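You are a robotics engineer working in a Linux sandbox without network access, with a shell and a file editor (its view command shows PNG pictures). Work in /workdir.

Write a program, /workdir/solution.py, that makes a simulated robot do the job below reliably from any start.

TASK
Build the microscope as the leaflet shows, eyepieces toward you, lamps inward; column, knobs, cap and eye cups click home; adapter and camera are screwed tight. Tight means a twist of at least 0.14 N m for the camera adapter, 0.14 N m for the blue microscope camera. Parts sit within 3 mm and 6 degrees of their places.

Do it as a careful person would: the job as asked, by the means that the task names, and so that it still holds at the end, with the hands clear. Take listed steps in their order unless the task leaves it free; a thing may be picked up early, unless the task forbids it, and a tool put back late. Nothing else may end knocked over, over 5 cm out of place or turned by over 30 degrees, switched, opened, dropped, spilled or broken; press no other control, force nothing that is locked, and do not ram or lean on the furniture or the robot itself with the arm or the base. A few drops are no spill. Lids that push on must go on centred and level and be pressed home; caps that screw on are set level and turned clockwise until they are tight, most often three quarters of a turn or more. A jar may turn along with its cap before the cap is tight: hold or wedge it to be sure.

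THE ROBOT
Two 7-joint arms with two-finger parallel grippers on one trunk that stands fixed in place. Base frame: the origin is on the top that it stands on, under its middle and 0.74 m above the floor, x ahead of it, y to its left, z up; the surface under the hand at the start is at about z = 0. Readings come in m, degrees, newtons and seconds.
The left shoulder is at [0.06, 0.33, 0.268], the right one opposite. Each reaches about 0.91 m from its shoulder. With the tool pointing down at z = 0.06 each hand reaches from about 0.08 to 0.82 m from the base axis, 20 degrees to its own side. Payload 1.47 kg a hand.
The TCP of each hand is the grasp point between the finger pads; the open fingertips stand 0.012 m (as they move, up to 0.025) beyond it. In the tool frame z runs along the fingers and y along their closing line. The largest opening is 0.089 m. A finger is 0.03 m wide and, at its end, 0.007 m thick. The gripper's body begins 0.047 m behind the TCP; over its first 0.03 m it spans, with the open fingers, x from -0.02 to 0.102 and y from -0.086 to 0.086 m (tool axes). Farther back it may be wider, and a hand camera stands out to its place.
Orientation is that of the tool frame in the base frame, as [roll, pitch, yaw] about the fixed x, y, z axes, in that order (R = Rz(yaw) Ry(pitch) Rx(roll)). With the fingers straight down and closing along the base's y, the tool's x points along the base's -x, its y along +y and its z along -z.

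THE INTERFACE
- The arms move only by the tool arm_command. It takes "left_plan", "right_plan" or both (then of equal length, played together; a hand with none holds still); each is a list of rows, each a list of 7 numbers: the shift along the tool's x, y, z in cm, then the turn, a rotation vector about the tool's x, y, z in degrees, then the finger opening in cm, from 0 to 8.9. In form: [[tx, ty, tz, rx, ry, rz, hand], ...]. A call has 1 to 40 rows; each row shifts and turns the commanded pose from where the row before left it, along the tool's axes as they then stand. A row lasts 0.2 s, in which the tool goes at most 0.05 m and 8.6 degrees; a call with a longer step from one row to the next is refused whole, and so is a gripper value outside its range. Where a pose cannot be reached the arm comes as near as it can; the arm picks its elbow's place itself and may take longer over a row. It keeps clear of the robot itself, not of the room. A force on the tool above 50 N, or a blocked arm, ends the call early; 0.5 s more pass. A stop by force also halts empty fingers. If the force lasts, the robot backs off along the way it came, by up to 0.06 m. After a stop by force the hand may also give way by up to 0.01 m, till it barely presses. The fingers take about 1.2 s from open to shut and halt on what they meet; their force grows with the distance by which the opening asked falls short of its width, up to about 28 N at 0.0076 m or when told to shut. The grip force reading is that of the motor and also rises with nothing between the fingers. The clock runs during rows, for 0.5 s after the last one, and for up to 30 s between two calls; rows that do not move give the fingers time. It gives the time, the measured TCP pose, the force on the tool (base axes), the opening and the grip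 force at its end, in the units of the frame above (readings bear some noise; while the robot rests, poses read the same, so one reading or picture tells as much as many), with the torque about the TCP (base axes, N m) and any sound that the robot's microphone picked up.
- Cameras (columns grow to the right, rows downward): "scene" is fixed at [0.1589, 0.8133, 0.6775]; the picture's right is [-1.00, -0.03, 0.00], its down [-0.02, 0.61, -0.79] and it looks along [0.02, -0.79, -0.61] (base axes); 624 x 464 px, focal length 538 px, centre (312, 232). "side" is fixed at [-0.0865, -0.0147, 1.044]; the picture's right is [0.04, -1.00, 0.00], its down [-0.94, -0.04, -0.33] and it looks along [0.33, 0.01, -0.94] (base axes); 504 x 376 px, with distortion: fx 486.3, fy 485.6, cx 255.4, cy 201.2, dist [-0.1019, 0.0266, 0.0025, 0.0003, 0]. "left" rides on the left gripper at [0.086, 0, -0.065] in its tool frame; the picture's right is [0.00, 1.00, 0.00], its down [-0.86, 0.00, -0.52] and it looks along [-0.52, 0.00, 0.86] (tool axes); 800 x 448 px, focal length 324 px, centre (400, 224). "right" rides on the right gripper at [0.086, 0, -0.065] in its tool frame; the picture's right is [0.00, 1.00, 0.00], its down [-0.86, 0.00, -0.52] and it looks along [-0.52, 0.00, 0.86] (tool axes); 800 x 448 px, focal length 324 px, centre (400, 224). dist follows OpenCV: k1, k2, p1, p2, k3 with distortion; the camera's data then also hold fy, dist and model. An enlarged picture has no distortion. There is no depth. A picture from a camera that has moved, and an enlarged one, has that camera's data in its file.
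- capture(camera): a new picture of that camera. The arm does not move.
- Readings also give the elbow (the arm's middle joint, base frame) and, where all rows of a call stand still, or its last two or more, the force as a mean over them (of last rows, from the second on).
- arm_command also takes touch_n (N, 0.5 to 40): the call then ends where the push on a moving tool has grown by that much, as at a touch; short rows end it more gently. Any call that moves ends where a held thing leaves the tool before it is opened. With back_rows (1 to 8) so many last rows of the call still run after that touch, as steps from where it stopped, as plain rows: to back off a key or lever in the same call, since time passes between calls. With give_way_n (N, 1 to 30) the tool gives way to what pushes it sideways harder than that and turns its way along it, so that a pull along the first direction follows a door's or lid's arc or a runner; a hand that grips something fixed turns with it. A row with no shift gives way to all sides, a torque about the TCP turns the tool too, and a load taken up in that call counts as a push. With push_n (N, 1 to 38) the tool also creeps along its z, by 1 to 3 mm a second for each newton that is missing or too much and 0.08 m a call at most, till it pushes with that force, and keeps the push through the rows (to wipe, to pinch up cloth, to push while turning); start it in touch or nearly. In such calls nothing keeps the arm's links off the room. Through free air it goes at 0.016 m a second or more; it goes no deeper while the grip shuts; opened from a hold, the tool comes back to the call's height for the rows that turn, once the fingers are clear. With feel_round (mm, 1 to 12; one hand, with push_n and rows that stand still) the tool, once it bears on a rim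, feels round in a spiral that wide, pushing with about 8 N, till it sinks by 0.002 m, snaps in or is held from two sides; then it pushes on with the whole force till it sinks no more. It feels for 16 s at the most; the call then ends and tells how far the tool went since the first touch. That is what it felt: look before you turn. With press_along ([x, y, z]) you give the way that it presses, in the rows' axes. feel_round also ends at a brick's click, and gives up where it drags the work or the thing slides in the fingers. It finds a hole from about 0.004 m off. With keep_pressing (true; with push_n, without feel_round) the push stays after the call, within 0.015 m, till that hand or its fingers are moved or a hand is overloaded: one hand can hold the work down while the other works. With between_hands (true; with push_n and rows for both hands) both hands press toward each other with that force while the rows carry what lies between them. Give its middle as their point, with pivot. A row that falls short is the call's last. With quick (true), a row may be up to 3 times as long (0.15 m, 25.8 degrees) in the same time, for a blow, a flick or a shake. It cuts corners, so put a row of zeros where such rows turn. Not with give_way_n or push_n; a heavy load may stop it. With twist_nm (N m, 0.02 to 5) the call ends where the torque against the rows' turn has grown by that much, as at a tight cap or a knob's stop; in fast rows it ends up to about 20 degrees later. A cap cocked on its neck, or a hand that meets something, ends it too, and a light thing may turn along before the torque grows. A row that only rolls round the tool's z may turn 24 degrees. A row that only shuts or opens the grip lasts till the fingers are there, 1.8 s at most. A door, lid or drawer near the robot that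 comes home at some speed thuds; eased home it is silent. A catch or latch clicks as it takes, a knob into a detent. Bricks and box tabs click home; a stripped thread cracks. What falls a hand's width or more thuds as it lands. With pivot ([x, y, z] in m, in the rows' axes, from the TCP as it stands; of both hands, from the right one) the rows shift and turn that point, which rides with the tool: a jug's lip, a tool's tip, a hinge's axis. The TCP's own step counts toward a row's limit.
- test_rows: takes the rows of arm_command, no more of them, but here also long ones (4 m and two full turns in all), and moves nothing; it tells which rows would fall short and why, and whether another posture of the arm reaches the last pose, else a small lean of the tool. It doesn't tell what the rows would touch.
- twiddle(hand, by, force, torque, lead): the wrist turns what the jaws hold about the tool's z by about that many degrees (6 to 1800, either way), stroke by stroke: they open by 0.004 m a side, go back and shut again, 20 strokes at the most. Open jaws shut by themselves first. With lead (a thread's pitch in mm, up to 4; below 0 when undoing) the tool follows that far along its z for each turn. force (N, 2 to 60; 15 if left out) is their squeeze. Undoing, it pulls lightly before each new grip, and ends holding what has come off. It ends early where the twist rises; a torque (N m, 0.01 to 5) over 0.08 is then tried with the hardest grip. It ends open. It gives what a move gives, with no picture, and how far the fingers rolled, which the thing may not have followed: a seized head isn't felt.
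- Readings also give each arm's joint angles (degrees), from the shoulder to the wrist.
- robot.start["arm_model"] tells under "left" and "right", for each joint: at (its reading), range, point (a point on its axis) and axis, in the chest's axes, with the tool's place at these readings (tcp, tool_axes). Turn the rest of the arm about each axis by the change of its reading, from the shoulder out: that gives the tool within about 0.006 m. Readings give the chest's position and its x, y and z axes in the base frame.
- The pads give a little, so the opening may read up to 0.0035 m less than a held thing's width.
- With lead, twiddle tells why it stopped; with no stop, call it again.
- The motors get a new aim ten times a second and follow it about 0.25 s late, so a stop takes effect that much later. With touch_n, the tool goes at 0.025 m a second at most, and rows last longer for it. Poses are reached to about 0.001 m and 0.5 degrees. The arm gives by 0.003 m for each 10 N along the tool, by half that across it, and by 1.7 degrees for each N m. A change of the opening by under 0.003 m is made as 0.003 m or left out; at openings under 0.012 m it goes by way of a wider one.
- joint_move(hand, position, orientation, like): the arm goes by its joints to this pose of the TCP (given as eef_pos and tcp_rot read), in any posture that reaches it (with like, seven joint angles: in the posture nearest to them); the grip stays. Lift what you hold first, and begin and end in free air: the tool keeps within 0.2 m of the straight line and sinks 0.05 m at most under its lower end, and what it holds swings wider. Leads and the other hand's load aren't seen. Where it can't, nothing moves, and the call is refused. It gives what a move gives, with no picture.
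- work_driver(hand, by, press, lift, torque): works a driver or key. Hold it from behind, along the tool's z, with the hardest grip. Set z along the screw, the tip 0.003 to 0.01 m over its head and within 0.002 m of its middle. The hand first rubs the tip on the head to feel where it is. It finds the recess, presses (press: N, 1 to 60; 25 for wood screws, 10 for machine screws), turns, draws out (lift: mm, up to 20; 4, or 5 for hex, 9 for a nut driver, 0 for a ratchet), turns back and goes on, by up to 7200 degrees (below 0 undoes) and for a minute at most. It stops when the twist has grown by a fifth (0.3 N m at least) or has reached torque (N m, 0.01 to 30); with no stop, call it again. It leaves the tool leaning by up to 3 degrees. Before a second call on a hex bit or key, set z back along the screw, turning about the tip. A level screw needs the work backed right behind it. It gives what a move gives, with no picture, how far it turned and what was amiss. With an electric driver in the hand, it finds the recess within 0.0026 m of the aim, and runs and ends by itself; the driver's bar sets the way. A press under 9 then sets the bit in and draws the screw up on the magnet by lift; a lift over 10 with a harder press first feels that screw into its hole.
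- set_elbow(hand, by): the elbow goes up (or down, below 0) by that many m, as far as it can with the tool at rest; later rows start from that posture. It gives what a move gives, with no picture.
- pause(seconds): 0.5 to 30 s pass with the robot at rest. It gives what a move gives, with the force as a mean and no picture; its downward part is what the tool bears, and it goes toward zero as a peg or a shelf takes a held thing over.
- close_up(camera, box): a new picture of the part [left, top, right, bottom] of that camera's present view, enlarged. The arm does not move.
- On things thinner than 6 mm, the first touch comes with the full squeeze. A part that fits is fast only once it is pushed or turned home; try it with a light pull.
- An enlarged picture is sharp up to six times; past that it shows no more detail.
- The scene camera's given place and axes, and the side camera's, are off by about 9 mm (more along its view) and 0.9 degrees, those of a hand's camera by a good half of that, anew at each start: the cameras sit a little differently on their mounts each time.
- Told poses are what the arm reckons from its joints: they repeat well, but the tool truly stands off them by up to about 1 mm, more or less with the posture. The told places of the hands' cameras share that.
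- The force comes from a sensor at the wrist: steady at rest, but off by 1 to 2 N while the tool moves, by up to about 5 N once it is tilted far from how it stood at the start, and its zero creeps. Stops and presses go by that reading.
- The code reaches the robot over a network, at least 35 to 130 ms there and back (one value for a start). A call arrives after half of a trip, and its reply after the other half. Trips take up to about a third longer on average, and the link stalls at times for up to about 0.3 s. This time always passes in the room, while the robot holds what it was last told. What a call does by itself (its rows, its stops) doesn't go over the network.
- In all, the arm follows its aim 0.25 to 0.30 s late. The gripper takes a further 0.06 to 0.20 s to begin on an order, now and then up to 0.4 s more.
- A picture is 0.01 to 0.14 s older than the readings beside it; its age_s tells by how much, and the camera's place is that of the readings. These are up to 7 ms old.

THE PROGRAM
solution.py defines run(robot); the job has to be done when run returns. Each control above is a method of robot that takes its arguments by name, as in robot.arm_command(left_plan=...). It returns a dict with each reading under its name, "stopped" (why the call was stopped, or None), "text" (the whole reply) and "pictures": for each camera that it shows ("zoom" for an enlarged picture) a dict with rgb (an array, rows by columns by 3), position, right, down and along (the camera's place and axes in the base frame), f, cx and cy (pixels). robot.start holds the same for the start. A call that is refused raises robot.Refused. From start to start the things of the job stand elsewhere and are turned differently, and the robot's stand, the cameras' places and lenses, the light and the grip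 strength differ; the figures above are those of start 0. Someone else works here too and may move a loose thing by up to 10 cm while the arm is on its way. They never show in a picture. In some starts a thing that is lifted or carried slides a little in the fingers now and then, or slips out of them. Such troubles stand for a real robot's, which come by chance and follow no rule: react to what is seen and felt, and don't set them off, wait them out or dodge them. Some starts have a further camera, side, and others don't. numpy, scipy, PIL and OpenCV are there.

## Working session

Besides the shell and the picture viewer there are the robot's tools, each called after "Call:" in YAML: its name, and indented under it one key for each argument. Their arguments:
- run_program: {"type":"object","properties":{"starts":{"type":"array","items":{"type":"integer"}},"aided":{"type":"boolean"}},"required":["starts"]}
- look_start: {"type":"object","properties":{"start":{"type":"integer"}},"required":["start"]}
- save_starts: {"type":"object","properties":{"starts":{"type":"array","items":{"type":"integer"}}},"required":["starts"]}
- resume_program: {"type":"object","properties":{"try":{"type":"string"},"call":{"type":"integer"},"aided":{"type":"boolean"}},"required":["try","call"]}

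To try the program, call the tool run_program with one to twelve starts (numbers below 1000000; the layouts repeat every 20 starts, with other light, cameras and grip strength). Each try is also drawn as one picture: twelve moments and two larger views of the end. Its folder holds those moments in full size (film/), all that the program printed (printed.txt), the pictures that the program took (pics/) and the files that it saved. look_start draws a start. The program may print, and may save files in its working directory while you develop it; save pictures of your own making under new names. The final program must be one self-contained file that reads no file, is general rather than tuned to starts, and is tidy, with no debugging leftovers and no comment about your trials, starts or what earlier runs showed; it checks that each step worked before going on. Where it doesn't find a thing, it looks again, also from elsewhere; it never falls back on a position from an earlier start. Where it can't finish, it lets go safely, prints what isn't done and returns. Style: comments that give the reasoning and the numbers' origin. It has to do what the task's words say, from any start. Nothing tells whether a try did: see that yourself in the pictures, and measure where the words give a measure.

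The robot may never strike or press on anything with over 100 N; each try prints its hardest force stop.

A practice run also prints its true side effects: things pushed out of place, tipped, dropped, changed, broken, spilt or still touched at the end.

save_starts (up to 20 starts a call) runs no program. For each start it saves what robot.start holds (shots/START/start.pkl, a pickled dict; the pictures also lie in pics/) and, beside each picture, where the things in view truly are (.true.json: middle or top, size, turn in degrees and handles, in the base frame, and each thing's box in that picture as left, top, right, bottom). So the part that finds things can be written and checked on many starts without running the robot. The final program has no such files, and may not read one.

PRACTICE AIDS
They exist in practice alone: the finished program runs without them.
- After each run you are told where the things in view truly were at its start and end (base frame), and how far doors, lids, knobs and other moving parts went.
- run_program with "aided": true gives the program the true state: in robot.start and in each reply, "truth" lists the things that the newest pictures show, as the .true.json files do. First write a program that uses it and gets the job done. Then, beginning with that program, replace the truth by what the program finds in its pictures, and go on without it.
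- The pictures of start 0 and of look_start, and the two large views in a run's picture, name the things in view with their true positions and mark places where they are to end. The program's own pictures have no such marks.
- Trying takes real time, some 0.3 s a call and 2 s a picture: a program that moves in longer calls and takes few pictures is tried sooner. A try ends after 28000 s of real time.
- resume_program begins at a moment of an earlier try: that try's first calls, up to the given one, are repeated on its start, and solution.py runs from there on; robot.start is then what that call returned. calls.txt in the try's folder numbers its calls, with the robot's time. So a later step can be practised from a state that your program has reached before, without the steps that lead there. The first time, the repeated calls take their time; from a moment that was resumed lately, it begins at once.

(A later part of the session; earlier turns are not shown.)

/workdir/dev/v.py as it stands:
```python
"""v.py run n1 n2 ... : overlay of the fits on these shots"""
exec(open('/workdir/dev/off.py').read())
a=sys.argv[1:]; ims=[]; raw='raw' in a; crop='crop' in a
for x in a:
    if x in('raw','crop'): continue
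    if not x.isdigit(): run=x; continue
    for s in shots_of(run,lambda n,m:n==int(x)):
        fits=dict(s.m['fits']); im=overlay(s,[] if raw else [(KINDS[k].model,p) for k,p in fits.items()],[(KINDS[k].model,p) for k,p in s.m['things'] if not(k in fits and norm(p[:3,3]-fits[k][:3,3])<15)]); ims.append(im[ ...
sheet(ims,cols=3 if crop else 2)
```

```bash
cd /workdir; cat src/p1* src/p4*
```

```text
"""Builds the microscope from its kit, in the leaflet's order.

The hands' cameras first sweep the bench. They are calibrated on the fingers and on the base, and
each part is found by laying a model of its edges on the pictures. For each step the program then
chooses a hand and a grasp, looks at the part once more, takes it, measures the seat and how the
part lies between the pads, and slides it in by touch. What clicks is pressed till the click is
heard, and what screws is turned till the twist is well over 0.14 N m. While the optics go on, the
other hand steadies the column. Each part is looked at in its seat; one that has been moved or has
slipped is searched for and taken again.
"""

import contextlib
import functools
import itertools
import re

import cv2
import numpy as np
from scipy.spatial.transform import Rotation

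# ----------------------------------------------------------------------------------------
# Frames. Lengths are in mm and angles in degrees throughout; a pose is a 4 x 4 matrix.
# ----------------------------------------------------------------------------------------

UP = np.array([0.0, 0.0, 1.0])


def shift(x=0.0, y=0.0, z=0.0):
    pose = np.eye(4)
    pose[:3, 3] = x, y, z
    return pose


def turn(x=0.0, y=0.0, z=0.0):
    """The turn by this rotation vector."""
    pose = np.eye(4)
    pose[:3, :3] = cv2.Rodrigues(np.radians([x, y, z]))[0]
    return pose


def twist(six):
    """A shift followed by a turn, from their six numbers."""
    pose = turn(*six[3:])
    pose[:3, 3] = six[:3]
    return pose


def untwist(pose):
    return np.r_[pose[:3, 3], Rotation.from_matrix(pose[:3, :3]).as_rotvec(degrees=True)]


def inv(pose):
    return np.linalg.inv(pose)


def apply(pose, points):
    return np.asarray(points, float) @ pose[:3, :3].T + pose[:3, 3]


def norm(vectors):
    return np.sqrt(np.einsum("...i,...i", vectors, vectors))


def heading(pose):
    return np.degrees(np.arctan2(pose[1, 0], pose[0, 0]))


def lean(pose):
    """How far the pose's z stands from the vertical."""
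    return np.degrees(np.arccos(np.clip(pose[2, 2], -1, 1)))


def wrap(angle, period=360.0):
    return (angle + period / 2) % period - period / 2


def facing_down(yaw=0.0):
    """The tool with its fingers straight down and its camera on the side that yaw points to."""
    return turn(z=yaw) @ turn(x=180)


def points_round(middle, reach):
    return np.asarray(middle, float) + reach * np.array([*np.eye(3), *-np.eye(3)])


class Failure(Exception):
    """A step didn't work. The message says what was seen or felt."""


class DeadEnd(Failure):
    """A failure that no further try would mend."""



# ----------------------------------------------------------------------------------------
# The arms.
# ----------------------------------------------------------------------------------------

MAST = shift(-10, 0, 100) @ turn(y=-12)   # it rises from a post between the arms


class Kinematics:
    """One arm's chain, from the robot's own arm model. It serves to choose postures: left to
    itself the arm lets its elbow drift outward, and nothing keeps that off the walls."""

    def __init__(self, model, chest):
        self.zero = np.array(model["at"], float)
        self.range = np.array(model["range"], float)
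        self.points = apply(chest, 1000 * np.array(model["point"]))
        axes = np.array(model["axis"], float) @ chest[:3, :3].T
        self.axes = axes / norm(axes)[:, None]
        tool = shift(*(1000 * np.array(model["tcp"])))
        tool[:3, :3] = Rotation.from_matrix(np.array(model["tool_axes"]).T).as_matrix()
        self.tool = chest @ tool
        self.shoulder = self.points[0]
        self.side = np.sign(self.shoulder[1])
        self.neighbour = np.full((1, 3), np.inf)   # the other arm's bones, as it is parked

    def forward(self, joints):
        """The tool's pose, and a point and the direction of each joint's axis."""
        pose, points, axes = np.eye(4), [], []
        for point, axis, angle in zip(self.points, self.axes, joints - self.zero):
            points.append(apply(pose, point))
            axes.append(pose[:3, :3] @ axis)
            step = turn(*(axis * angle))
            step[:3, 3] = point - step[:3, :3] @ point
            pose = pose @ step
        return pose @ self.tool, np.array(points), np.array(axes)

    def solve(self, goal, seed):
        """Joint angles for this pose, with the upper arm's roll kept as in seed; or None."""
        joints, free = np.array(seed, float), [0, 1, 3, 4, 5, 6]
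        for _ in range(40):
            pose, points, axes = self.forward(joints)
            # A radian counts like 200 mm, about the hand's length.
            error = np.r_[goal[:3, 3] - pose[:3, 3], 200 * np.radians(untwist(goal @ inv(pose))[3:])]
            if norm(error) < 0.2:
                joints = np.where(self.range[:, 0] < -170, wrap(joints), joints)
                inside = (joints > self.range[:, 0] + 1) & (joints < self.range[:, 1] - 1)
                return joints if inside.all() else None
            rates = np.vstack([np.cross(axes, pose[:3, 3] - points).T, 200 * axes.T])[:, free]
            step = np.degrees(np.linalg.solve(rates.T @ rates + 25 * np.eye(6), rates.T @ error))
            joints[free] += step * min(1, 25 / np.abs(step).max())
        return None

    def bones(self, joints):
        """Points along the middle of the arm, from its foot to the hand's palm and toward its camera."""
        pose, points, _ = self.forward(joints)
        corners = [self.shoulder * (1, 1, 0), *points[[1, 3, 5, 6]], *apply(pose, [(0, 0, -60), (45, 0, -75)])]
        return np.vstack([np.linspace(a, b, 8) for a, b in zip(corners, corners[1:])])

    def stroke(self, joints):
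        """How far the last joint can still turn the tool clockwise."""
        return self.range[6, 1] - joints[6] * np.sign(self.axes[6] @ self.tool[:3, 2])

    def overreach(self, joints):
        """How far the arm goes beyond the room that it has: toward the mast between the arms, or
        toward the wall close by on the right. The forearm sticks out 100 mm along the elbow's axis,
        and 30 mm round the wrist."""
        (_, points, axes), bones = self.forward(joints), self.bones(joints)
        to_mast = 125 - norm(apply(inv(MAST), bones)[:, :2]).min()
        to_wall = self.shoulder[1] - 100 - min(points[3, 1] - 100 * abs(axes[3, 1]), bones[:, 1].min() - 30)
        return max(to_mast, to_wall if self.side < 0 else to_mast)

    def stances(self, first, last):
        """Yields the postures on the way of a swing, 4 degrees apart, and how far along each is. The TCP goes
        where evenly turned joints take it, but the robot may hold the tool's tilt between those at the ends."""
        ups = np.array([self.forward(end)[0][2, :3] for end in (first, last)])   # in the tool's axes
        for share in np.linspace(0, 1, int(np.abs(last - first).max() / 4) + 3):
            joints = first + share * (last - first)
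            yield share, joints
            pose = self.forward(joints)[0]
            tipped = np.degrees(np.cross((1 - share, share) @ ups, pose[2, :3]))
            levelled = self.solve(pose @ turn(*tipped), joints) if norm(tipped) > 2 else None
            if levelled is not None:
                yield share, levelled

    def strain(self, joints):
        """How ill a posture suits: joints near their ends, links (some 130 mm thick) near the
        other arm or the room, or an upper arm that leans far back, from where swings are refused."""
        room = np.minimum(joints - self.range[:, 0], self.range[:, 1] - joints)
        too_near = [220 - norm(self.bones(joints)[:, None] - self.neighbour).min(),
                    200 - norm(self.forward(joints)[1][3, :2]), 3 * (self.overreach(joints) + 5)]
        return (4 * np.sum(np.clip(1 - room / 25, 0, None) ** 2) + np.sum((np.clip(too_near, 0, None) / 15) ** 2)
                + (joints[2] / 60) ** 2 + (min(0, joints[1] + 55) / 8) ** 2)

    def posture(self, goals):
        """The best posture that reaches all of these poses one after the other:
        (its strain, the joint angles at each), or None."""
        reach = goals[0][:2, 3] - self.shoulder[:2]
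        bearing = np.degrees(np.arctan2(reach[1], reach[0])) * self.axes[0, 2]
        best = None
        for roll in (0, -20, 20, -40, 40):
            joints = np.array([bearing - roll, -10, roll, 130, 0, 55, 0.0])
            pose, _, axes = self.forward(joints)
            joints[6] = wrap(heading(goals[0]) - heading(pose)) * np.sign(axes[6, 2])
            found = []
            for goal in goals:
                joints = self.solve(goal, joints)
                if joints is None or joints[5] < 5 or self.overreach(joints) > 0:   # the wrist stays bent the usual way
                    break
                found.append(joints)
            else:
                if np.abs(np.diff(found + found[-1:], axis=0)).max() < 90:
                    strain = max(self.strain(joints) for joints in found)
                    if best is None or strain < best[0]:
                        best = strain, found
        return best


class Link:
    """The robot, its latest readings, and all that it has heard."""

    def __init__(self, robot):
        self.robot, self.readings, self.sounds = robot, dict(robot.start), []

    def call(self, control, **arguments):
        try:
            reply = getattr(self.robot, control)(**arguments)
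        except self.robot.Refused as refusal:
            raise Failure(f"{control} was refused: {refusal}") from None
        self.readings.update(reply)
        self.sounds += re.findall("snap|pop|thud", str(reply.get("heard")))
        return reply


class Hand:
    def __init__(self, link, name):
        self.link, self.name = link, name
        chest = shift(*(1000 * np.array(link.readings["chest position"])))
        chest[:3, :3] = np.array(link.readings["chest axes"]).T
        self.chain = Kinematics(link.readings["arm_model"][name], chest)
        picture = link.readings["pictures"][name]
        self.focal, self.half = picture["f"], np.array([picture["cx"], picture["cy"]])
        self.opening = WIDE_OPEN     # what the fingers were last told
        self.mount = MOUNT           # its camera in the tool frame, till that is measured
        self.zoom = 1.0              # the true focal length over the told one, likewise
        self.offsets = [np.zeros(3)]   # by how much its readings stood off its camera's
        self.part, self.grasp = None, None   # what it holds, and how it took that
        self.hold = None             # that part's pose in the tool frame
        self.slipped = False         # whether that part may be gone
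        self.steadying = False       # whether it has hold of the column
        self.idle = None             # the force that it read before it took hold there
        self.way_out = []            # the poses that lead back out of a narrow place
        self.white = None            # the table's colour in its camera

    def reading(self, key):
        return np.array(self.link.readings[f"{self.name}_{key}"], float)

    @property
    def pose(self):
        pose = shift(*(1000 * self.reading("eef_pos") - np.median(self.offsets[-9:], axis=0)))
        pose[:3, :3] = Rotation.from_euler("xyz", self.reading("tcp_rot"), degrees=True).as_matrix()
        return pose

    @property
    def width(self):
        return 1000 * float(self.reading("gripper_width"))

    @property
    def joints(self):
        return self.reading("joint angles")

    @property
    def force(self):
        return self.reading("contact_force")

    def rows(self, steps):
        return [[*map(float, np.r_[step[:3] / 10, step[3:]]), self.opening / 10] for step in np.array(steps, float)]

    def outcome(self, reply):
        """Why a move was stopped, if it was."""
        stopped = reply["stopped"]
        if self.part and stopped and "left the tool" in stopped:
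            self.slipped = True
            raise Failure("it slipped in the fingers")
        return stopped

    def send(self, steps, **options):
        """Plays steps (six numbers each, in the tool's axes). Gives why they were stopped, if they were."""
        rows = self.rows(steps)
        for first in range(0, len(rows), 40):
            plan = {f"{self.name}_plan": rows[first:first + 40]}
            stopped = self.outcome(self.link.call("arm_command", **plan, **options))
            if stopped:
                return stopped
        return None

    def along(self, way, lengths):
        """Steps of these lengths along a way given in the base frame."""
        return np.outer(lengths, np.r_[self.pose[:3, :3].T @ way, 0, 0, 0])

    def nudge(self, way, lengths, **options):
        return self.send(self.along(way, [*lengths, 0, 0]), **options)

    def rest(self, rows=3, **options):
        return self.send(np.zeros((rows, 6)), **options)

    def pushing(self, way, force):
        """The options that keep up a push along a way given in the base frame."""
        return {"push_n": float(force), "press_along": (self.pose[:3, :3].T @ way).tolist()}

    def move(self, *goals, stride=30.0, **options):
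        """Goes along straight lines through these poses. The steps count from the measured
        pose, so the arm's steady lag behind its aim drops out."""
        steps, pose = [], self.pose
        for goal in goals:
            way = untwist(inv(pose) @ goal)
            count = int(max(norm(way[:3]) / stride, norm(way[3:5]) / 6, norm(way[3:]) / 8)) + 1
            along = [pose @ twist(way * i / count) for i in range(count + 1)]
            steps += [untwist(inv(a) @ b) for a, b in zip(along, along[1:])]
            pose = goal
        return self.send(steps + [np.zeros(6)] * 2, **options)

    def reach(self, *goals, **options):
        """A move through free air that has to arrive."""
        for path in (goals, goals[-1:]):   # one that begins under load falls short by what the arm gave
            stopped = self.move(*path, **options)
            miss = untwist(inv(goals[-1]) @ self.pose)
            if not stopped and norm(miss[:3]) < 8 and norm(miss[3:]) < 4:
                return
            if stopped and "left the tool" not in stopped:   # that is told, too, of empty fingers that come off rubber
                break
        raise Failure(f"the {self.name} hand fell {norm(miss[:3]):.0f} mm short")

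    def creep(self, goal, way, calls=5):
        """Comes along a way to a pose close by. The joints stick a little, so a move ends up to
        1 mm off; each of these calls takes up most of what the last one has missed."""
        for left in range(calls, 0, -1):
            miss = goal[:3, 3] - self.pose[:3, 3]
            ahead = miss @ way * way
            if self.nudge(ahead / left + 0.7 * (miss - ahead), [0.5, 0.5], touch_n=4):
                return

    def bear(self, load, idle, give):
        """Leans on something that it has hold of with this force, where that gives by so many mm a newton."""
        for _ in range(8):
            missing = load - (idle - self.force)
            if norm(missing) < 0.3 / give + 0.3:   # the joints stick, and then slip by about 0.5 mm
                return
            self.nudge(missing / norm(missing), [min(1.5, 0.8 * give * norm(missing))])

    def reach_warily(self, goal):
        """What the hand holds may have stuck, or have swung round between the pads."""
        self.reach(goal, **({"stride": 4, "touch_n": 15} if self.part else {}))

    def withdraw(self):
        """Goes back out into free air."""
        if self.steadying:
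            self.bear(np.zeros(3), self.idle, 0.22)
            self.grip(self.width + 20)
            self.steadying = False
        while self.way_out:
            self.reach_warily(self.way_out[0])
            del self.way_out[0]

    def swing(self, goal, joints):
        """Goes to a pose by the joints. Gives False if the robot refuses that."""
        angles = Rotation.from_matrix(goal[:3, :3]).as_euler("xyz", degrees=True)
        try:
            reply = self.link.call("joint_move", hand=self.name, position=(goal[:3, 3] / 1000).tolist(),
                                   orientation=angles.tolist(), like=joints.tolist())
        except Failure:
            return False
        if self.outcome(reply):
            raise Failure(f"the {self.name} arm was stopped on its way ({reply['stopped']})")
        return True

    def grip(self, opening):
        self.opening = float(np.clip(opening, 0, WIDE_OPEN))
        return self.rest(1)

    def look(self, points=None):
        """A picture; where points are given, one enlarged to the part that holds them."""
        if points is None:
            picture = self.link.call("capture", camera=self.name)["pictures"][self.name]
        else:
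            seen = apply(inv(self.pose @ self.mount), points)
            pixels = np.clip(seen[:, :2] / np.maximum(seen[:, 2:], 1) * self.focal, -self.half, self.half)
            low, high = pixels.min(0), pixels.max(0)
            half = self.half * np.clip(((high - low) / self.half).max() / 2 + 0.05, 1 / 6, 1)   # sharp up to 6 times
            middle = self.half + np.clip((low + high) / 2, half - self.half, self.half - half)
            box = [int(round(side)) for side in (*(middle - half), *(middle + half))]
            picture = self.link.call("close_up", camera=self.name, box=box)["pictures"]["zoom"]
        shot = Shot(picture, self)
        if points is None:
            self.white = shot.brightest()
        shot.white = self.white
        self.offsets.append(1000 * self.reading("eef_pos") - shot.tool[:3, 3])
        return shot
```

```bash
cd /workdir; for r in runs/048_start{45,66,89,111}; do echo == $r; grep -a "PRINT\|=====" $r/log.txt | cut -c1-120 | awk '/=====/{printf "%s:%s(%s) ",$3,$1,$NF; next}{print ""; print}'; echo; done
```

```text
== runs/048_start45
0:44(225) 
53 PRINT The stage plate: it slipped in the fingers.

64 PRINT The stage plate: the fingers closed to 0 mm instead of 58.

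70 PRINT The stage plate: it sits 3.5 mm and 1 degrees off.

91 PRINT The stage plate: the fingers closed to 0 mm instead of 58.

102 PRINT The stage plate: the fingers closed to 0 mm instead of 58.

113 PRINT The stage plate: the fingers closed to 0 mm instead of 58.
1:119(438) 2:143(526) 3:179(624) 4:205(715) 5:230(800) 6:254(891) 7:281(955) 8:331(1064) 9:368(1148) 10:406(1228) 11:433(1302) 12:475(1441) 13:502(1628) 14:574(2283) 15:658(3066) 16:688(3299) 17:714(3552) 18:776(4074) log('=====',i,seat.name,'real:D.step=seat.name;(J.do(seat)) 
832 PRINT FAILED right eye cup RuntimeError('out of real time')

== runs/048_start66
0:44(233) 1:67(305) 2:101(404) 3:124(453) 4:159(570) 5:185(662) 6:209(785) 7:234(838) 
240 PRINT The right knob: the hand met something on its way down.

249 PRINT The right knob: the hand met something on its way down.
8:296(976) 9:324(1042) 10:349(1092) 11:376(1154) 12:411(1248) 13:440(1412) 14:509(2029) 15:611(3090) 16:642(3331) 17:669(3580) 18:731(4072) log('=====',i,seat.name,'real:D.step=seat.name;(J.do(seat)) 
788 PRINT FAILED right eye cup RuntimeError('out of real time')

== runs/048_start89
0:44(223) 1:68(296) 2:102(401) 3:126(453) 4:151(545) 5:176(642) 6:200(757) 7:225(819) 8:274(932) 9:301(991) 10:339(1067) 11:366(1131) 12:403(1231) 13:430(1376) 14:497(2007) 15:597(3034) 16:624(3259) 17:650(3532) 18:710(3994) log('=====',i,seat.name,'real:D.step=seat.name;(J.do(seat)) 
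777 PRINT FAILED right eye cup RuntimeError('out of real time')

== runs/048_start111
0:44(227) 1:67(304) 2:92(391) 3:115(438) 4:153(554) 5:179(649) 6:205(757) 7:230(818) 8:289(950) 
297 PRINT The column cap: it isn't where it was seen.
9:348(1118) 10:373(1168) 11:400(1239) 12:439(1361) 13:466(1526) 14:539(2117) 15:625(2914) 16:652(3104) 17:688(3384) 18:751(3905) 
822 PRINT done ['snap', 'snap', 'snap', 'snap', 'snap', 'snap'] []
```

```bash
cd /workdir; awk '$1>=234 && $1<=262' runs/048_start66/log.txt | cut -c1-230; echo; awk '$1>=225 && $1<=236' runs/048_start89/log.txt | cut -c1-230; python3 dev/v.py 048_start66 238 240 247 249 253 255 >/dev/null 2>&1
```

```text
234 SEE focus arm [234] True met [0.92] moved [ 0.  -0.7  0.2  0.   0.1  1. ] at [373.6  90.2  92.1   0.   -0.7   0.4]
234 SEE focus knob [234] True met [0.82, 0.43, 0.87, 0.87, 0.67, 0.9] moved [-0.2 -0.2 -1.3 -0.   1.2  0.8] at [343.1 117.9 111.5  -1.6   0.3  90.5]
234 FIT None [ 0.4  0.  -2.2 -0.1  1.2  0.1] 
234 ===== 7 right knob real 838
234 CHOSE left lean 0/1 w 34 yaw -90 to -90 0.2s
235    l 1  t462 p [341.8 135.1 201.5] y90 F [-0.3  0.3 -0.1] M [-0.04, -0.04, -0.01] w49.1    
236    l 5  t464 p [342.2 135.3 281.6] y90 F [-0.3  0.1  0. ] M [-0.02, -0.04, -0.01] w49.1    
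237    l swing  t468 p [256.3 -78.6 107.9] y-90 F [-0.2  0.2  0.1] M [-0.02, -0.03, -0.01] w49.1 q [ 63   7   1 130   0  43 -25]  
238 SEE focus knob [238] True met [0.82, 0.38, 0.35, 0.68, 0.84, 0.83] moved [ 0.7 -0.6  0.1 -0.3  0.  -0.7] at [256.7 -61.6  21.1  -0.2  -0.2 -90.5]
239    l 16 {'touch_n': 6} t472 p [256.4 -77.8  44.2] y-91 F [-0.7  0.1  0.5] M [-0.01, -0.06, 0.0] w48.9    ['TOUCH']
240 SEE focus knob [240] True met [0.86] moved [ 0.1  0.1  0.1  0.6 -0.  -0.9] at [256.8 -61.5  21.1   0.2   0.2 -91.4]
240 SEE focus knob [238, 240] True met [0.83, 0.35, 0.56, 0.74, 0.84, 0.82] moved [-0.1 -0.   0.   0.1 -0.   0.8] at [256.7 -61.5  21.1   0.3   0.3 -90.6]
240 PRINT The right knob: the hand met something on its way down.
241    l 5  t474 p [256.8 -78.5 107.7] y-90 F [-0.3  0.   0.1] M [0.0, -0.04, -0.01] w49.1    
241 CHOSE right lean 0/1 w 34 yaw -91 to -90 0.1s
242    l swing  t476 p [278.7 271.3 429.9] y-20 F [-0.1  0.3  0.1] M [-0.05, 0.0, -0.01] w49.1 q [ 13 -43   1 119   1 104  -6]  
243    l swing  t479 p [300.1 620.4 349.2] y50 F [-0.3  0.3  0.3] M [-0.04, -0.06, 0.0] w49.1 q [-49 -19  -1 116   0  83   0]  
244    r 1  t480 p [ 430.8 -359.8  399.8] y0 F [0.5 0.9 0.4] M [-0.12, 0.08, 0.0] w47.5    
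245    r 6  t482 p [ 429.9 -359.7  520. ] y0 F [0.5 0.6 0.1] M [-0.07, 0.07, -0.01] w47.5    
246    r swing  t487 p [257.  -78.5 108.3] y-91 F [0.6 0.8 0.2] M [-0.1, 0.07, 0.0] w47.5 q [ 52 -18   0 157   1  40 142]  
247 SEE focus knob [247] True met [0.81, 0.36, 0.31, 0.72, 0.81, 0.82] moved [ 0.2 -0.2  0.  -0.2  0.  -0.1] at [256.9 -61.7  21.2   0.1   0.1 -90.7]
248    r 17 {'touch_n': 6} t491 p [257.1 -77.6  44.5] y-91 F [0.1 0.3 1.4] M [-0.1, 0.04, -0.02] w47.5    ['TOUCH']
249 SEE focus knob [249] True met [0.8, 0.34, 0.18, 0.77, 0.85, 0.79] moved [-0.  -0.3  0.5  0.3 -0.   0.5] at [256.8 -62.   21.6   0.3   0.3 -90.3]
249 SEE focus knob [247, 249] True met [0.84, 0.57, 0.28, 0.75, 0.85, 0.84] moved [-0.   0.   0.   0.  -0.  -0.1] at [256.8 -61.9  21.6   0.4   0.4 -90.4]
249 PRINT The right knob: the hand met something on its way down.
250    r 5  t494 p [257.8 -79.2 108.3] y-90 F [0.7 0.9 0.3] M [-0.12, 0.1, 0.0] w47.5    
250 CHOSE right lean 0/1 w 34 yaw -90 to -90 0.1s
251    r 1  t495 p [257.7 -79.2 108.1] y-90 F [0.7 0.8 0.4] M [-0.1, 0.1, 0.0] w47.5    
252    r swing  t496 p [258.  -77.8 109.4] y-90 F [0.6 0.8 0.3] M [-0.11, 0.08, 0.0] w47.5 q [ 50 -18   1 157   1  41 141]  
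253 SEE focus knob [253] True met [0.84, 0.61, 0.81, 0.71, 0.82, 0.82] moved [ 0.   0.2 -0.5 -0.2  0.  -0.1] at [256.9 -61.8  21.1   0.3   0.3 -90.5]
254    r 17 {'touch_n': 6} t500 p [256.2 -79.2  37.2] y-90 F [0.6 0.9 0.3] M [-0.11, 0.09, 0.0] w47.5    
255 SEE focus knob [255] True met [0.8, 0.33, 0.24, 0.8, 0.86] moved [-0.   0.4  0.1  0.5 -0.   1.1] at [256.8 -61.4  21.2   0.7   0.7 -89.4]
255 SEE focus knob [253, 255] True met [0.83, 0.32, 0.58, 0.77, 0.83, 0.83] moved [ 0.1 -0.2  0.1  0.1  0.  -0.7] at [256.9 -61.6  21.3   0.7   0.7 -90.1]
256    r 1  t503 p [256.2 -79.2  37.3] y-90 F [0.5 0.9 0.5] M [-0.12, 0.07, 0.0] w33.2    
257    r 6 {'touch_n': 25} t505 p [256.1 -79.3  52.9] y-90 F [0.5 0.8 0.1] M [-0.1, 0.07, 0.0] w33.2    
258    r 4  t507 p [256.7 -79.4  94. ] y-90 F [0.4 0.8 0.2] M [-0.1, 0.05, 0.0] w33.2    
259    r swing  t508 p [294.   16.2 200.8] y-90 F [0.7 1.  0. ] M [-0.13, 0.09, 0.0] w33.2 q [ 52  -8   4 130   0  58 146]  
260 SEE focus arm [260] True met [0.91] moved [ 0.5 -0.4  0.1 -0.   0.  -0.3] at [374.4  89.7  92.   -0.   -0.8   0.2]
261    r 4  t510 p [342.8  14.8 194.5] y-90 F [0.5 0.8 0.1] M [-0.1, 0.06, 0.0] w33.2    
262    r 16 {'touch_n': 6} t514 p [344.   18.  130.5] y-90 F [0.5 0.9 0. ] M [-0.11, 0.06, 0.0] w33.2    

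225 SEE focus arm [225] True met [0.85] moved [-0.  -0.6  0.4  0.   0.   0.1] at [373.3  90.7  92.4   0.   -0.8   0.1]
225 SEE focus knob [225] True met [0.87] moved [-0.3 -0.  -1.3 -0.   0.9  0.2] at [343.2 118.5 111.9  -1.3   0.   90.2]
225 FIT None [ 0.3 -0.2 -2.1 -0.   0.9  0.1] 
225 ===== 7 right knob real 819
225 CHOSE left lean 0/1 w 34 yaw -90 to -90 0.1s
226    l 1  t436 p [342.  137.2 203.2] y90 F [0.1 0.1 0.5] M [-0.03, 0.02, -0.01] w46.0    
227    l 5  t438 p [342.1 137.2 282.8] y90 F [ 0.  -0.1 -0.1] M [0.0, -0.01, 0.0] w46.0    
228    l swing  t441 p [255.5 -76.9 107.4] y-90 F [ 0.3  0.5 -0.1] M [-0.09, 0.05, -0.01] w46.0 q [ 62   7   2 130   0  43 -26]  
229 SEE focus knob [229] True met [0.8, 0.34, 0.22, 0.74, 0.8, 0.8] moved [ 0.8 -1.8  0.3 -0.   0.   0.2] at [255.9 -61.5  21.3  -0.   -0.  -90.1]
230    l 16 {'touch_n': 6} t446 p [255.3 -78.4  37.9] y-90 F [ 0.6 -0.2  0.4] M [0.01, 0.09, 0.0] w46.0    
231 SEE focus knob [231] True met [0.8, 0.43, 0.24, 0.8, 0.83, 0.8] moved [ 0.   1.5  0.3 -0.1  0.  -0.1] at [255.9 -60.   21.5  -0.1  -0.1 -90.2]
231 SEE focus knob [229, 231] True met [0.76, 0.34, 0.24, 0.76, 0.79, 0.77] moved [-0.  -0.  -0.  -0.2  0.   0.1] at [255.9 -60.   21.5  -0.3  -0.3 -90.1]
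232    l 3  t448 p [256.7 -77.1  39. ] y-90 F [ 0.   0.2 -0.4] M [-0.05, 0.01, -0.01] w46.0    
233    l 1  t449 p [256.2 -76.9  38.8] y-90 F [0.3 0.1 0.2] M [-0.06, 0.04, -0.01] w33.2    
234    l 6 {'touch_n': 25} t451 p [255.9 -76.9  54.8] y-90 F [ 0.6 -0.2 -0.1] M [0.02, 0.09, 0.0] w33.2    
235    l 4  t453 p [256.1 -77.2  94.9] y-90 F [ 0.4  0.  -0.3] M [-0.01, 0.07, -0.01] w33.2    
236    l swing  t454 p [261.6  17.  200.3] y-90 F [ 0.3  0.6 -0.3] M [-0.11, 0.03, -0.01] w33.2 q [ 57 -18   1 140   0  57 -32]  
```

View /workdir/pics/a.png

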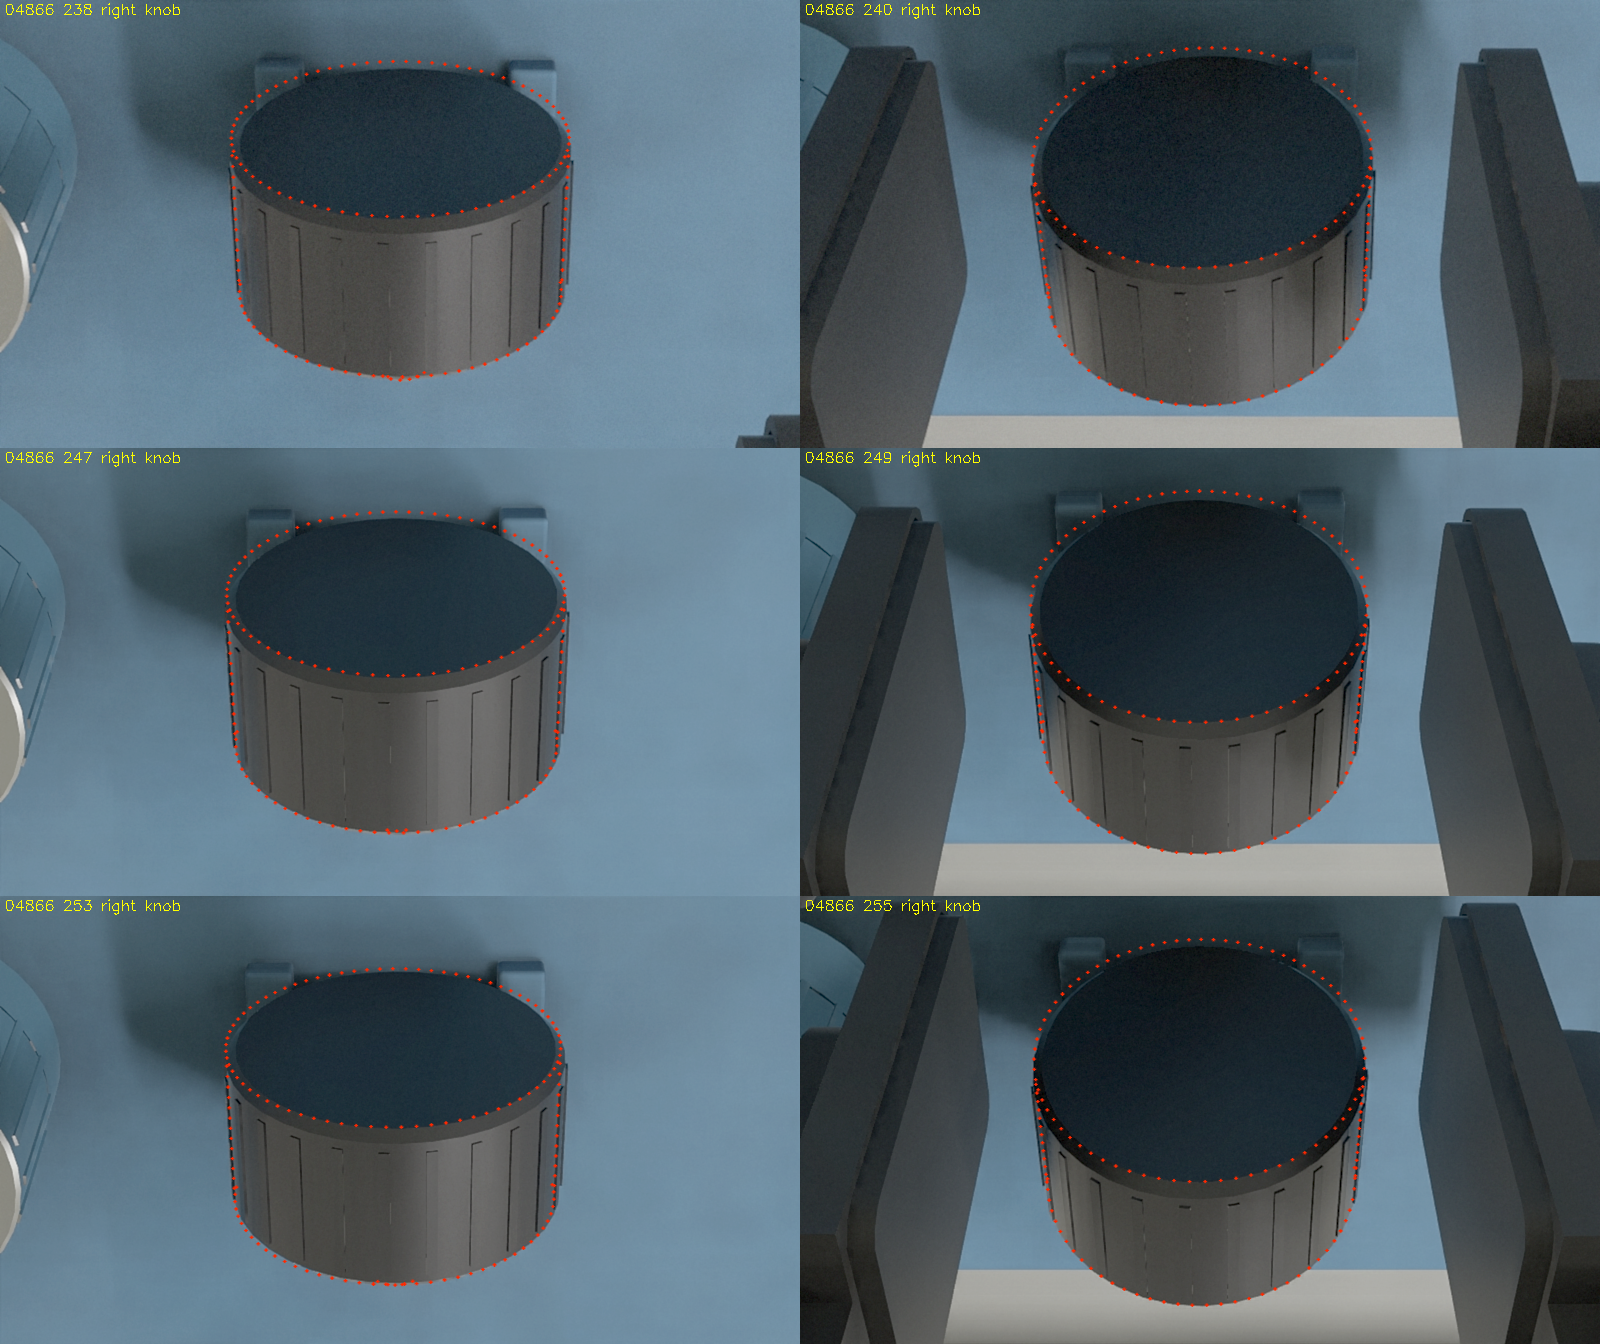

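```bash
cd /workdir; grep -a "FIND camera adapter\|FIND objective" runs/04[78]*/log.txt runs/04[01]*/log.txt runs/037*/log.txt | cut -c1-130; grep -a "camera adapter.*at \[" runs/048_start66/log.txt | head -3 | cut -c1-200; grep -ac "met something" runs/0[34]*/log.txt | grep -v ":0"; grep -ah "met something" runs/0[34]*/log.txt | sort | cut -d' ' -f3- | sort | uniq -c
```

```text
runs/047_start121/log.txt:44 FIND objective lens [array([379.9, -50.3,   4. ,  -0. ,  -0. ,   0.4])] [(0.77, 0.8, 0), (0.29, 0.46,
runs/047_start121/log.txt:44 FIND camera adapter [array([312.5, -48.7,   4. ,  -0. ,  -0. ,   0.1])] [(0.76, 0.79, 0), (0.48, 0.48
runs/047_start19/log.txt:44 FIND objective lens [array([387. , -83.6,   4. ,  -0. ,  -0. ,   0.1])] [(0.8, 0.8, 0), (0.24, 0.53, 0
runs/047_start19/log.txt:44 FIND camera adapter [array([318.2, -56.9,   4. ,  -0. ,   0. ,   0.1])] [(0.85, 0.77, 0), (0.37, 0.59,
runs/047_start208/log.txt:44 FIND objective lens [array([389.4, -77.6,   4. ,  -0. ,  -0. ,   0.2])] [(0.84, 0.77, 0), (0.25, 0.49
runs/047_start208/log.txt:44 FIND camera adapter [array([321.1, -74.4,   4. ,   0. ,   0. ,   0.1])] [(0.81, 0.78, 0), (0.34, 0.58
runs/047_start334/log.txt:44 FIND objective lens [array([382.5, -66.9,   4. ,  -0. ,  -0. ,   0.1])] [(0.79, 0.77, 0), (0.26, 0.55
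runs/047_start334/log.txt:44 FIND camera adapter [array([318.2, -79.6,   4. ,  -0. ,  -0. ,   0.2])] [(0.78, 0.77, 0), (0.37, 0.58
runs/048_start111/log.txt:44 FIND objective lens [array([382.9, -75. ,   4. ,  -0. ,  -0. ,   0.2])] [(0.85, 0.79, 0), (0.28, 0.43
runs/048_start111/log.txt:44 FIND camera adapter [array([309.3, -54.2,   4. ,  -0. ,  -0. ,   0.1])] [(0.82, 0.79, 0), (0.54, 0.51
runs/048_start45/log.txt:44 FIND objective lens [array([386.8, -50.7,   4. ,   0. ,  -0. ,   0.2])] [(0.74, 0.83, 0), (0.31, 0.45,
runs/048_start45/log.txt:44 FIND camera adapter [array([314. , -61.4,   4. ,  -0. ,  -0. ,   0.1])] [(0.73, 0.77, 0), (0.53, 0.48,
runs/048_start66/log.txt:44 FIND objective lens [array([388.9, -69.7,   4. ,   0. ,  -0. ,   0.1])] [(0.84, 0.79, 0), (0.28, 0.47,
runs/048_start66/log.txt:44 FIND camera adapter [array([308. , -69.2,   4. ,  -0. ,   0. ,   0.2])] [(0.79, 0.79, 0), (0.35, 0.5, 
runs/048_start89/log.txt:44 FIND objective lens [array([382.1, -63.4,   4. ,   0. ,  -0. ,   0.2])] [(0.81, 0.75, 0), (0.22, 0.55,
runs/048_start89/log.txt:44 FIND camera adapter [array([309.3, -57. ,   4. ,  -0. ,   0. ,   0.1])] [(0.83, 0.78, 0), (0.47, 0.36,
runs/040_start1/log.txt:43 FIND objective lens [array([381.1, -50.2,   4. ,  -0. ,  -0. ,   0.2])] [(0.7, 0.81, 0), (0.3, 0.47, 0)
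runs/040_start1/log.txt:43 FIND camera adapter [array([313.8, -48.1,   4. ,  -0. ,   0. ,   0.1])] [(0.82, 0.79, 0), (0.39, 0.48, 
runs/040_start10/log.txt:43 FIND objective lens [array([389.2, -57.1,   4. ,   0. ,  -0. ,   0.3])] [(0.75, 0.79, 0), (0.27, 0.54,
runs/040_start10/log.txt:43 FIND camera adapter [array([317.6, -71.2,   4. ,  -0. ,  -0. ,   0.1])] [(0.73, 0.79, 0), (0.42, 0.58,
runs/040_start2/log.txt:43 FIND objective lens [array([386.6, -61. ,   4. ,   0. ,  -0. ,   0. ])] [(0.74, 0.81, 0), (0.22, 0.54, 
runs/040_start2/log.txt:43 FIND camera adapter [array([316.2, -72.8,   4. ,   0. ,  -0. ,   0.1])] [(0.76, 0.75, 0), (0.46, 0.53, 
runs/040_start27/log.txt:43 FIND objective lens [array([389.6, -57.4,   4. ,  -0. ,  -0. ,   0.2])] [(0.74, 0.81, 0), (0.31, 0.47,
runs/040_start27/log.txt:43 FIND camera adapter [array([314.4, -73. ,   4. ,  -0. ,  -0. ,   0.1])] [(0.77, 0.78, 0), (0.43, 0.59,
runs/041_start13/log.txt:43 FIND objective lens [array([381.1, -68.5,   4. ,   0. ,  -0. ,   0.2])] [(0.76, 0.78, 0), (0.24, 0.55,
runs/041_start13/log.txt:43 FIND camera adapter [array([314.9, -87.3,   4. ,   0. ,   0. ,   0.1])] [(0.78, 0.78, 0), (0.35, 0.49,
runs/041_start15/log.txt:43 FIND objective lens [array([389.4, -57.6,   4. ,  -0. ,  -0. ,   0.3])] [(0.78, 0.78, 0), (0.28, 0.56,
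runs/041_start15/log.txt:43 FIND camera adapter [array([312.7, -72.5,   4. ,  -0. ,  -0. ,   0.2])] [(0.84, 0.77, 0), (0.4, 0.58, 
runs/041_start2/log.txt:43 FIND objective lens [array([386.7, -61.4,   4. ,   0. ,  -0. ,   0. ])] [(0.77, 0.79, 0), (0.23, 0.56, 
runs/041_start2/log.txt:43 FIND camera adapter [array([316.5, -73.3,   4. ,  -0. ,  -0. ,   0.1])] [(0.76, 0.75, 0), (0.51, 0.5, 0
runs/041_start2/log.txt:451 FIND objective lens [array([371.9, -46.6,   4. ,  -0. ,   0. ,  -0. ])] [(0.65, 0.81, 0), (0.6, 0.81, 
runs/041_start27/log.txt:43 FIND objective lens [array([389.8, -57.2,   4. ,  -0. ,  -0. ,   0.2])] [(0.75, 0.81, 0), (0.3, 0.46, 
runs/041_start27/log.txt:43 FIND camera adapter [array([314.5, -72.7,   4. ,   0. ,  -0. ,   0.1])] [(0.79, 0.76, 0), (0.53, 0.52,
runs/037_start1/log.txt:43 FIND objective lens [array([381.3, -49.7,   4. ,  -0. ,  -0. ,   0.3])] [(0.78, 0.82, 0), (0.29, 0.46, 
runs/037_start1/log.txt:43 FIND camera adapter [array([313.9, -47.9,   4. ,   0. ,   0. ,   0.2])] [(0.83, 0.82, 0), (0.45, 0.36, 
runs/037_start10/log.txt:43 FIND objective lens [array([388.7, -57.1,   4. ,   0. ,  -0. ,   0.2])] [(0.77, 0.8, 0), (0.26, 0.54, 
runs/037_start10/log.txt:43 FIND camera adapter [array([317.4, -71.3,   4. ,   0. ,   0. ,   0.1])] [(0.76, 0.78, 0), (0.4, 0.51, 
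runs/037_start12/log.txt:43 FIND objective lens [array([385. , -73.7,   4. ,   0. ,  -0. ,   0.1])] [(0.81, 0.81, 0), (0.23, 0.52,
runs/037_start12/log.txt:43 FIND camera adapter [array([321.2, -77.3,   4. ,  -0. ,  -0. ,   0.1])] [(0.81, 0.79, 0), (0.49, 0.51,
runs/037_start2/log.txt:43 FIND objective lens [array([387.6, -61.8,   4. ,   0. ,  -0. ,   0.1])] [(0.63, 0.78, 0), (0.22, 0.52, 
runs/037_start2/log.txt:43 FIND camera adapter [array([317.4, -73.5,   4. ,   0. ,  -0. ,   0. ])] [(0.67, 0.72, 0), (0.52, 0.5, 0
444 SEE camera adapter [444] True met [0.88] moved [ 1.6  0.  -0.2  0.   0.   0. ] at [309.6 -69.2   3.8  -0.    0.    0.2]
446 SEE camera adapter [446] True met [0.94] moved [-0.1 -0.1  0.3  0.  -0.  -0. ] at [309.5 -69.3   4.    0.    0.    0.2]
446 SEE camera adapter [444, 446] True met [0.9] moved [-0.1  0.   0.1 -0.   0.   0. ] at [309.4 -69.2   4.1  -0.    0.    0.2]
runs/040_start2/log.txt:2
runs/042_start3/log.txt:1
runs/042_start4/log.txt:1
runs/043_start0/log.txt:6
runs/043_start3/log.txt:1
runs/043_start4/log.txt:1
runs/043_start5/log.txt:2
runs/048_start66/log.txt:2
      2 The left clip: the hand met something on its way down.
      1 The left lamp: the hand met something on its way down.
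      8 The right clip: the hand met something on its way down.
      2 The right knob: the hand met something on its way down.
      2 focus knob the hand met something on its way down
      1 setup camera adapter the hand met something on its way down
```

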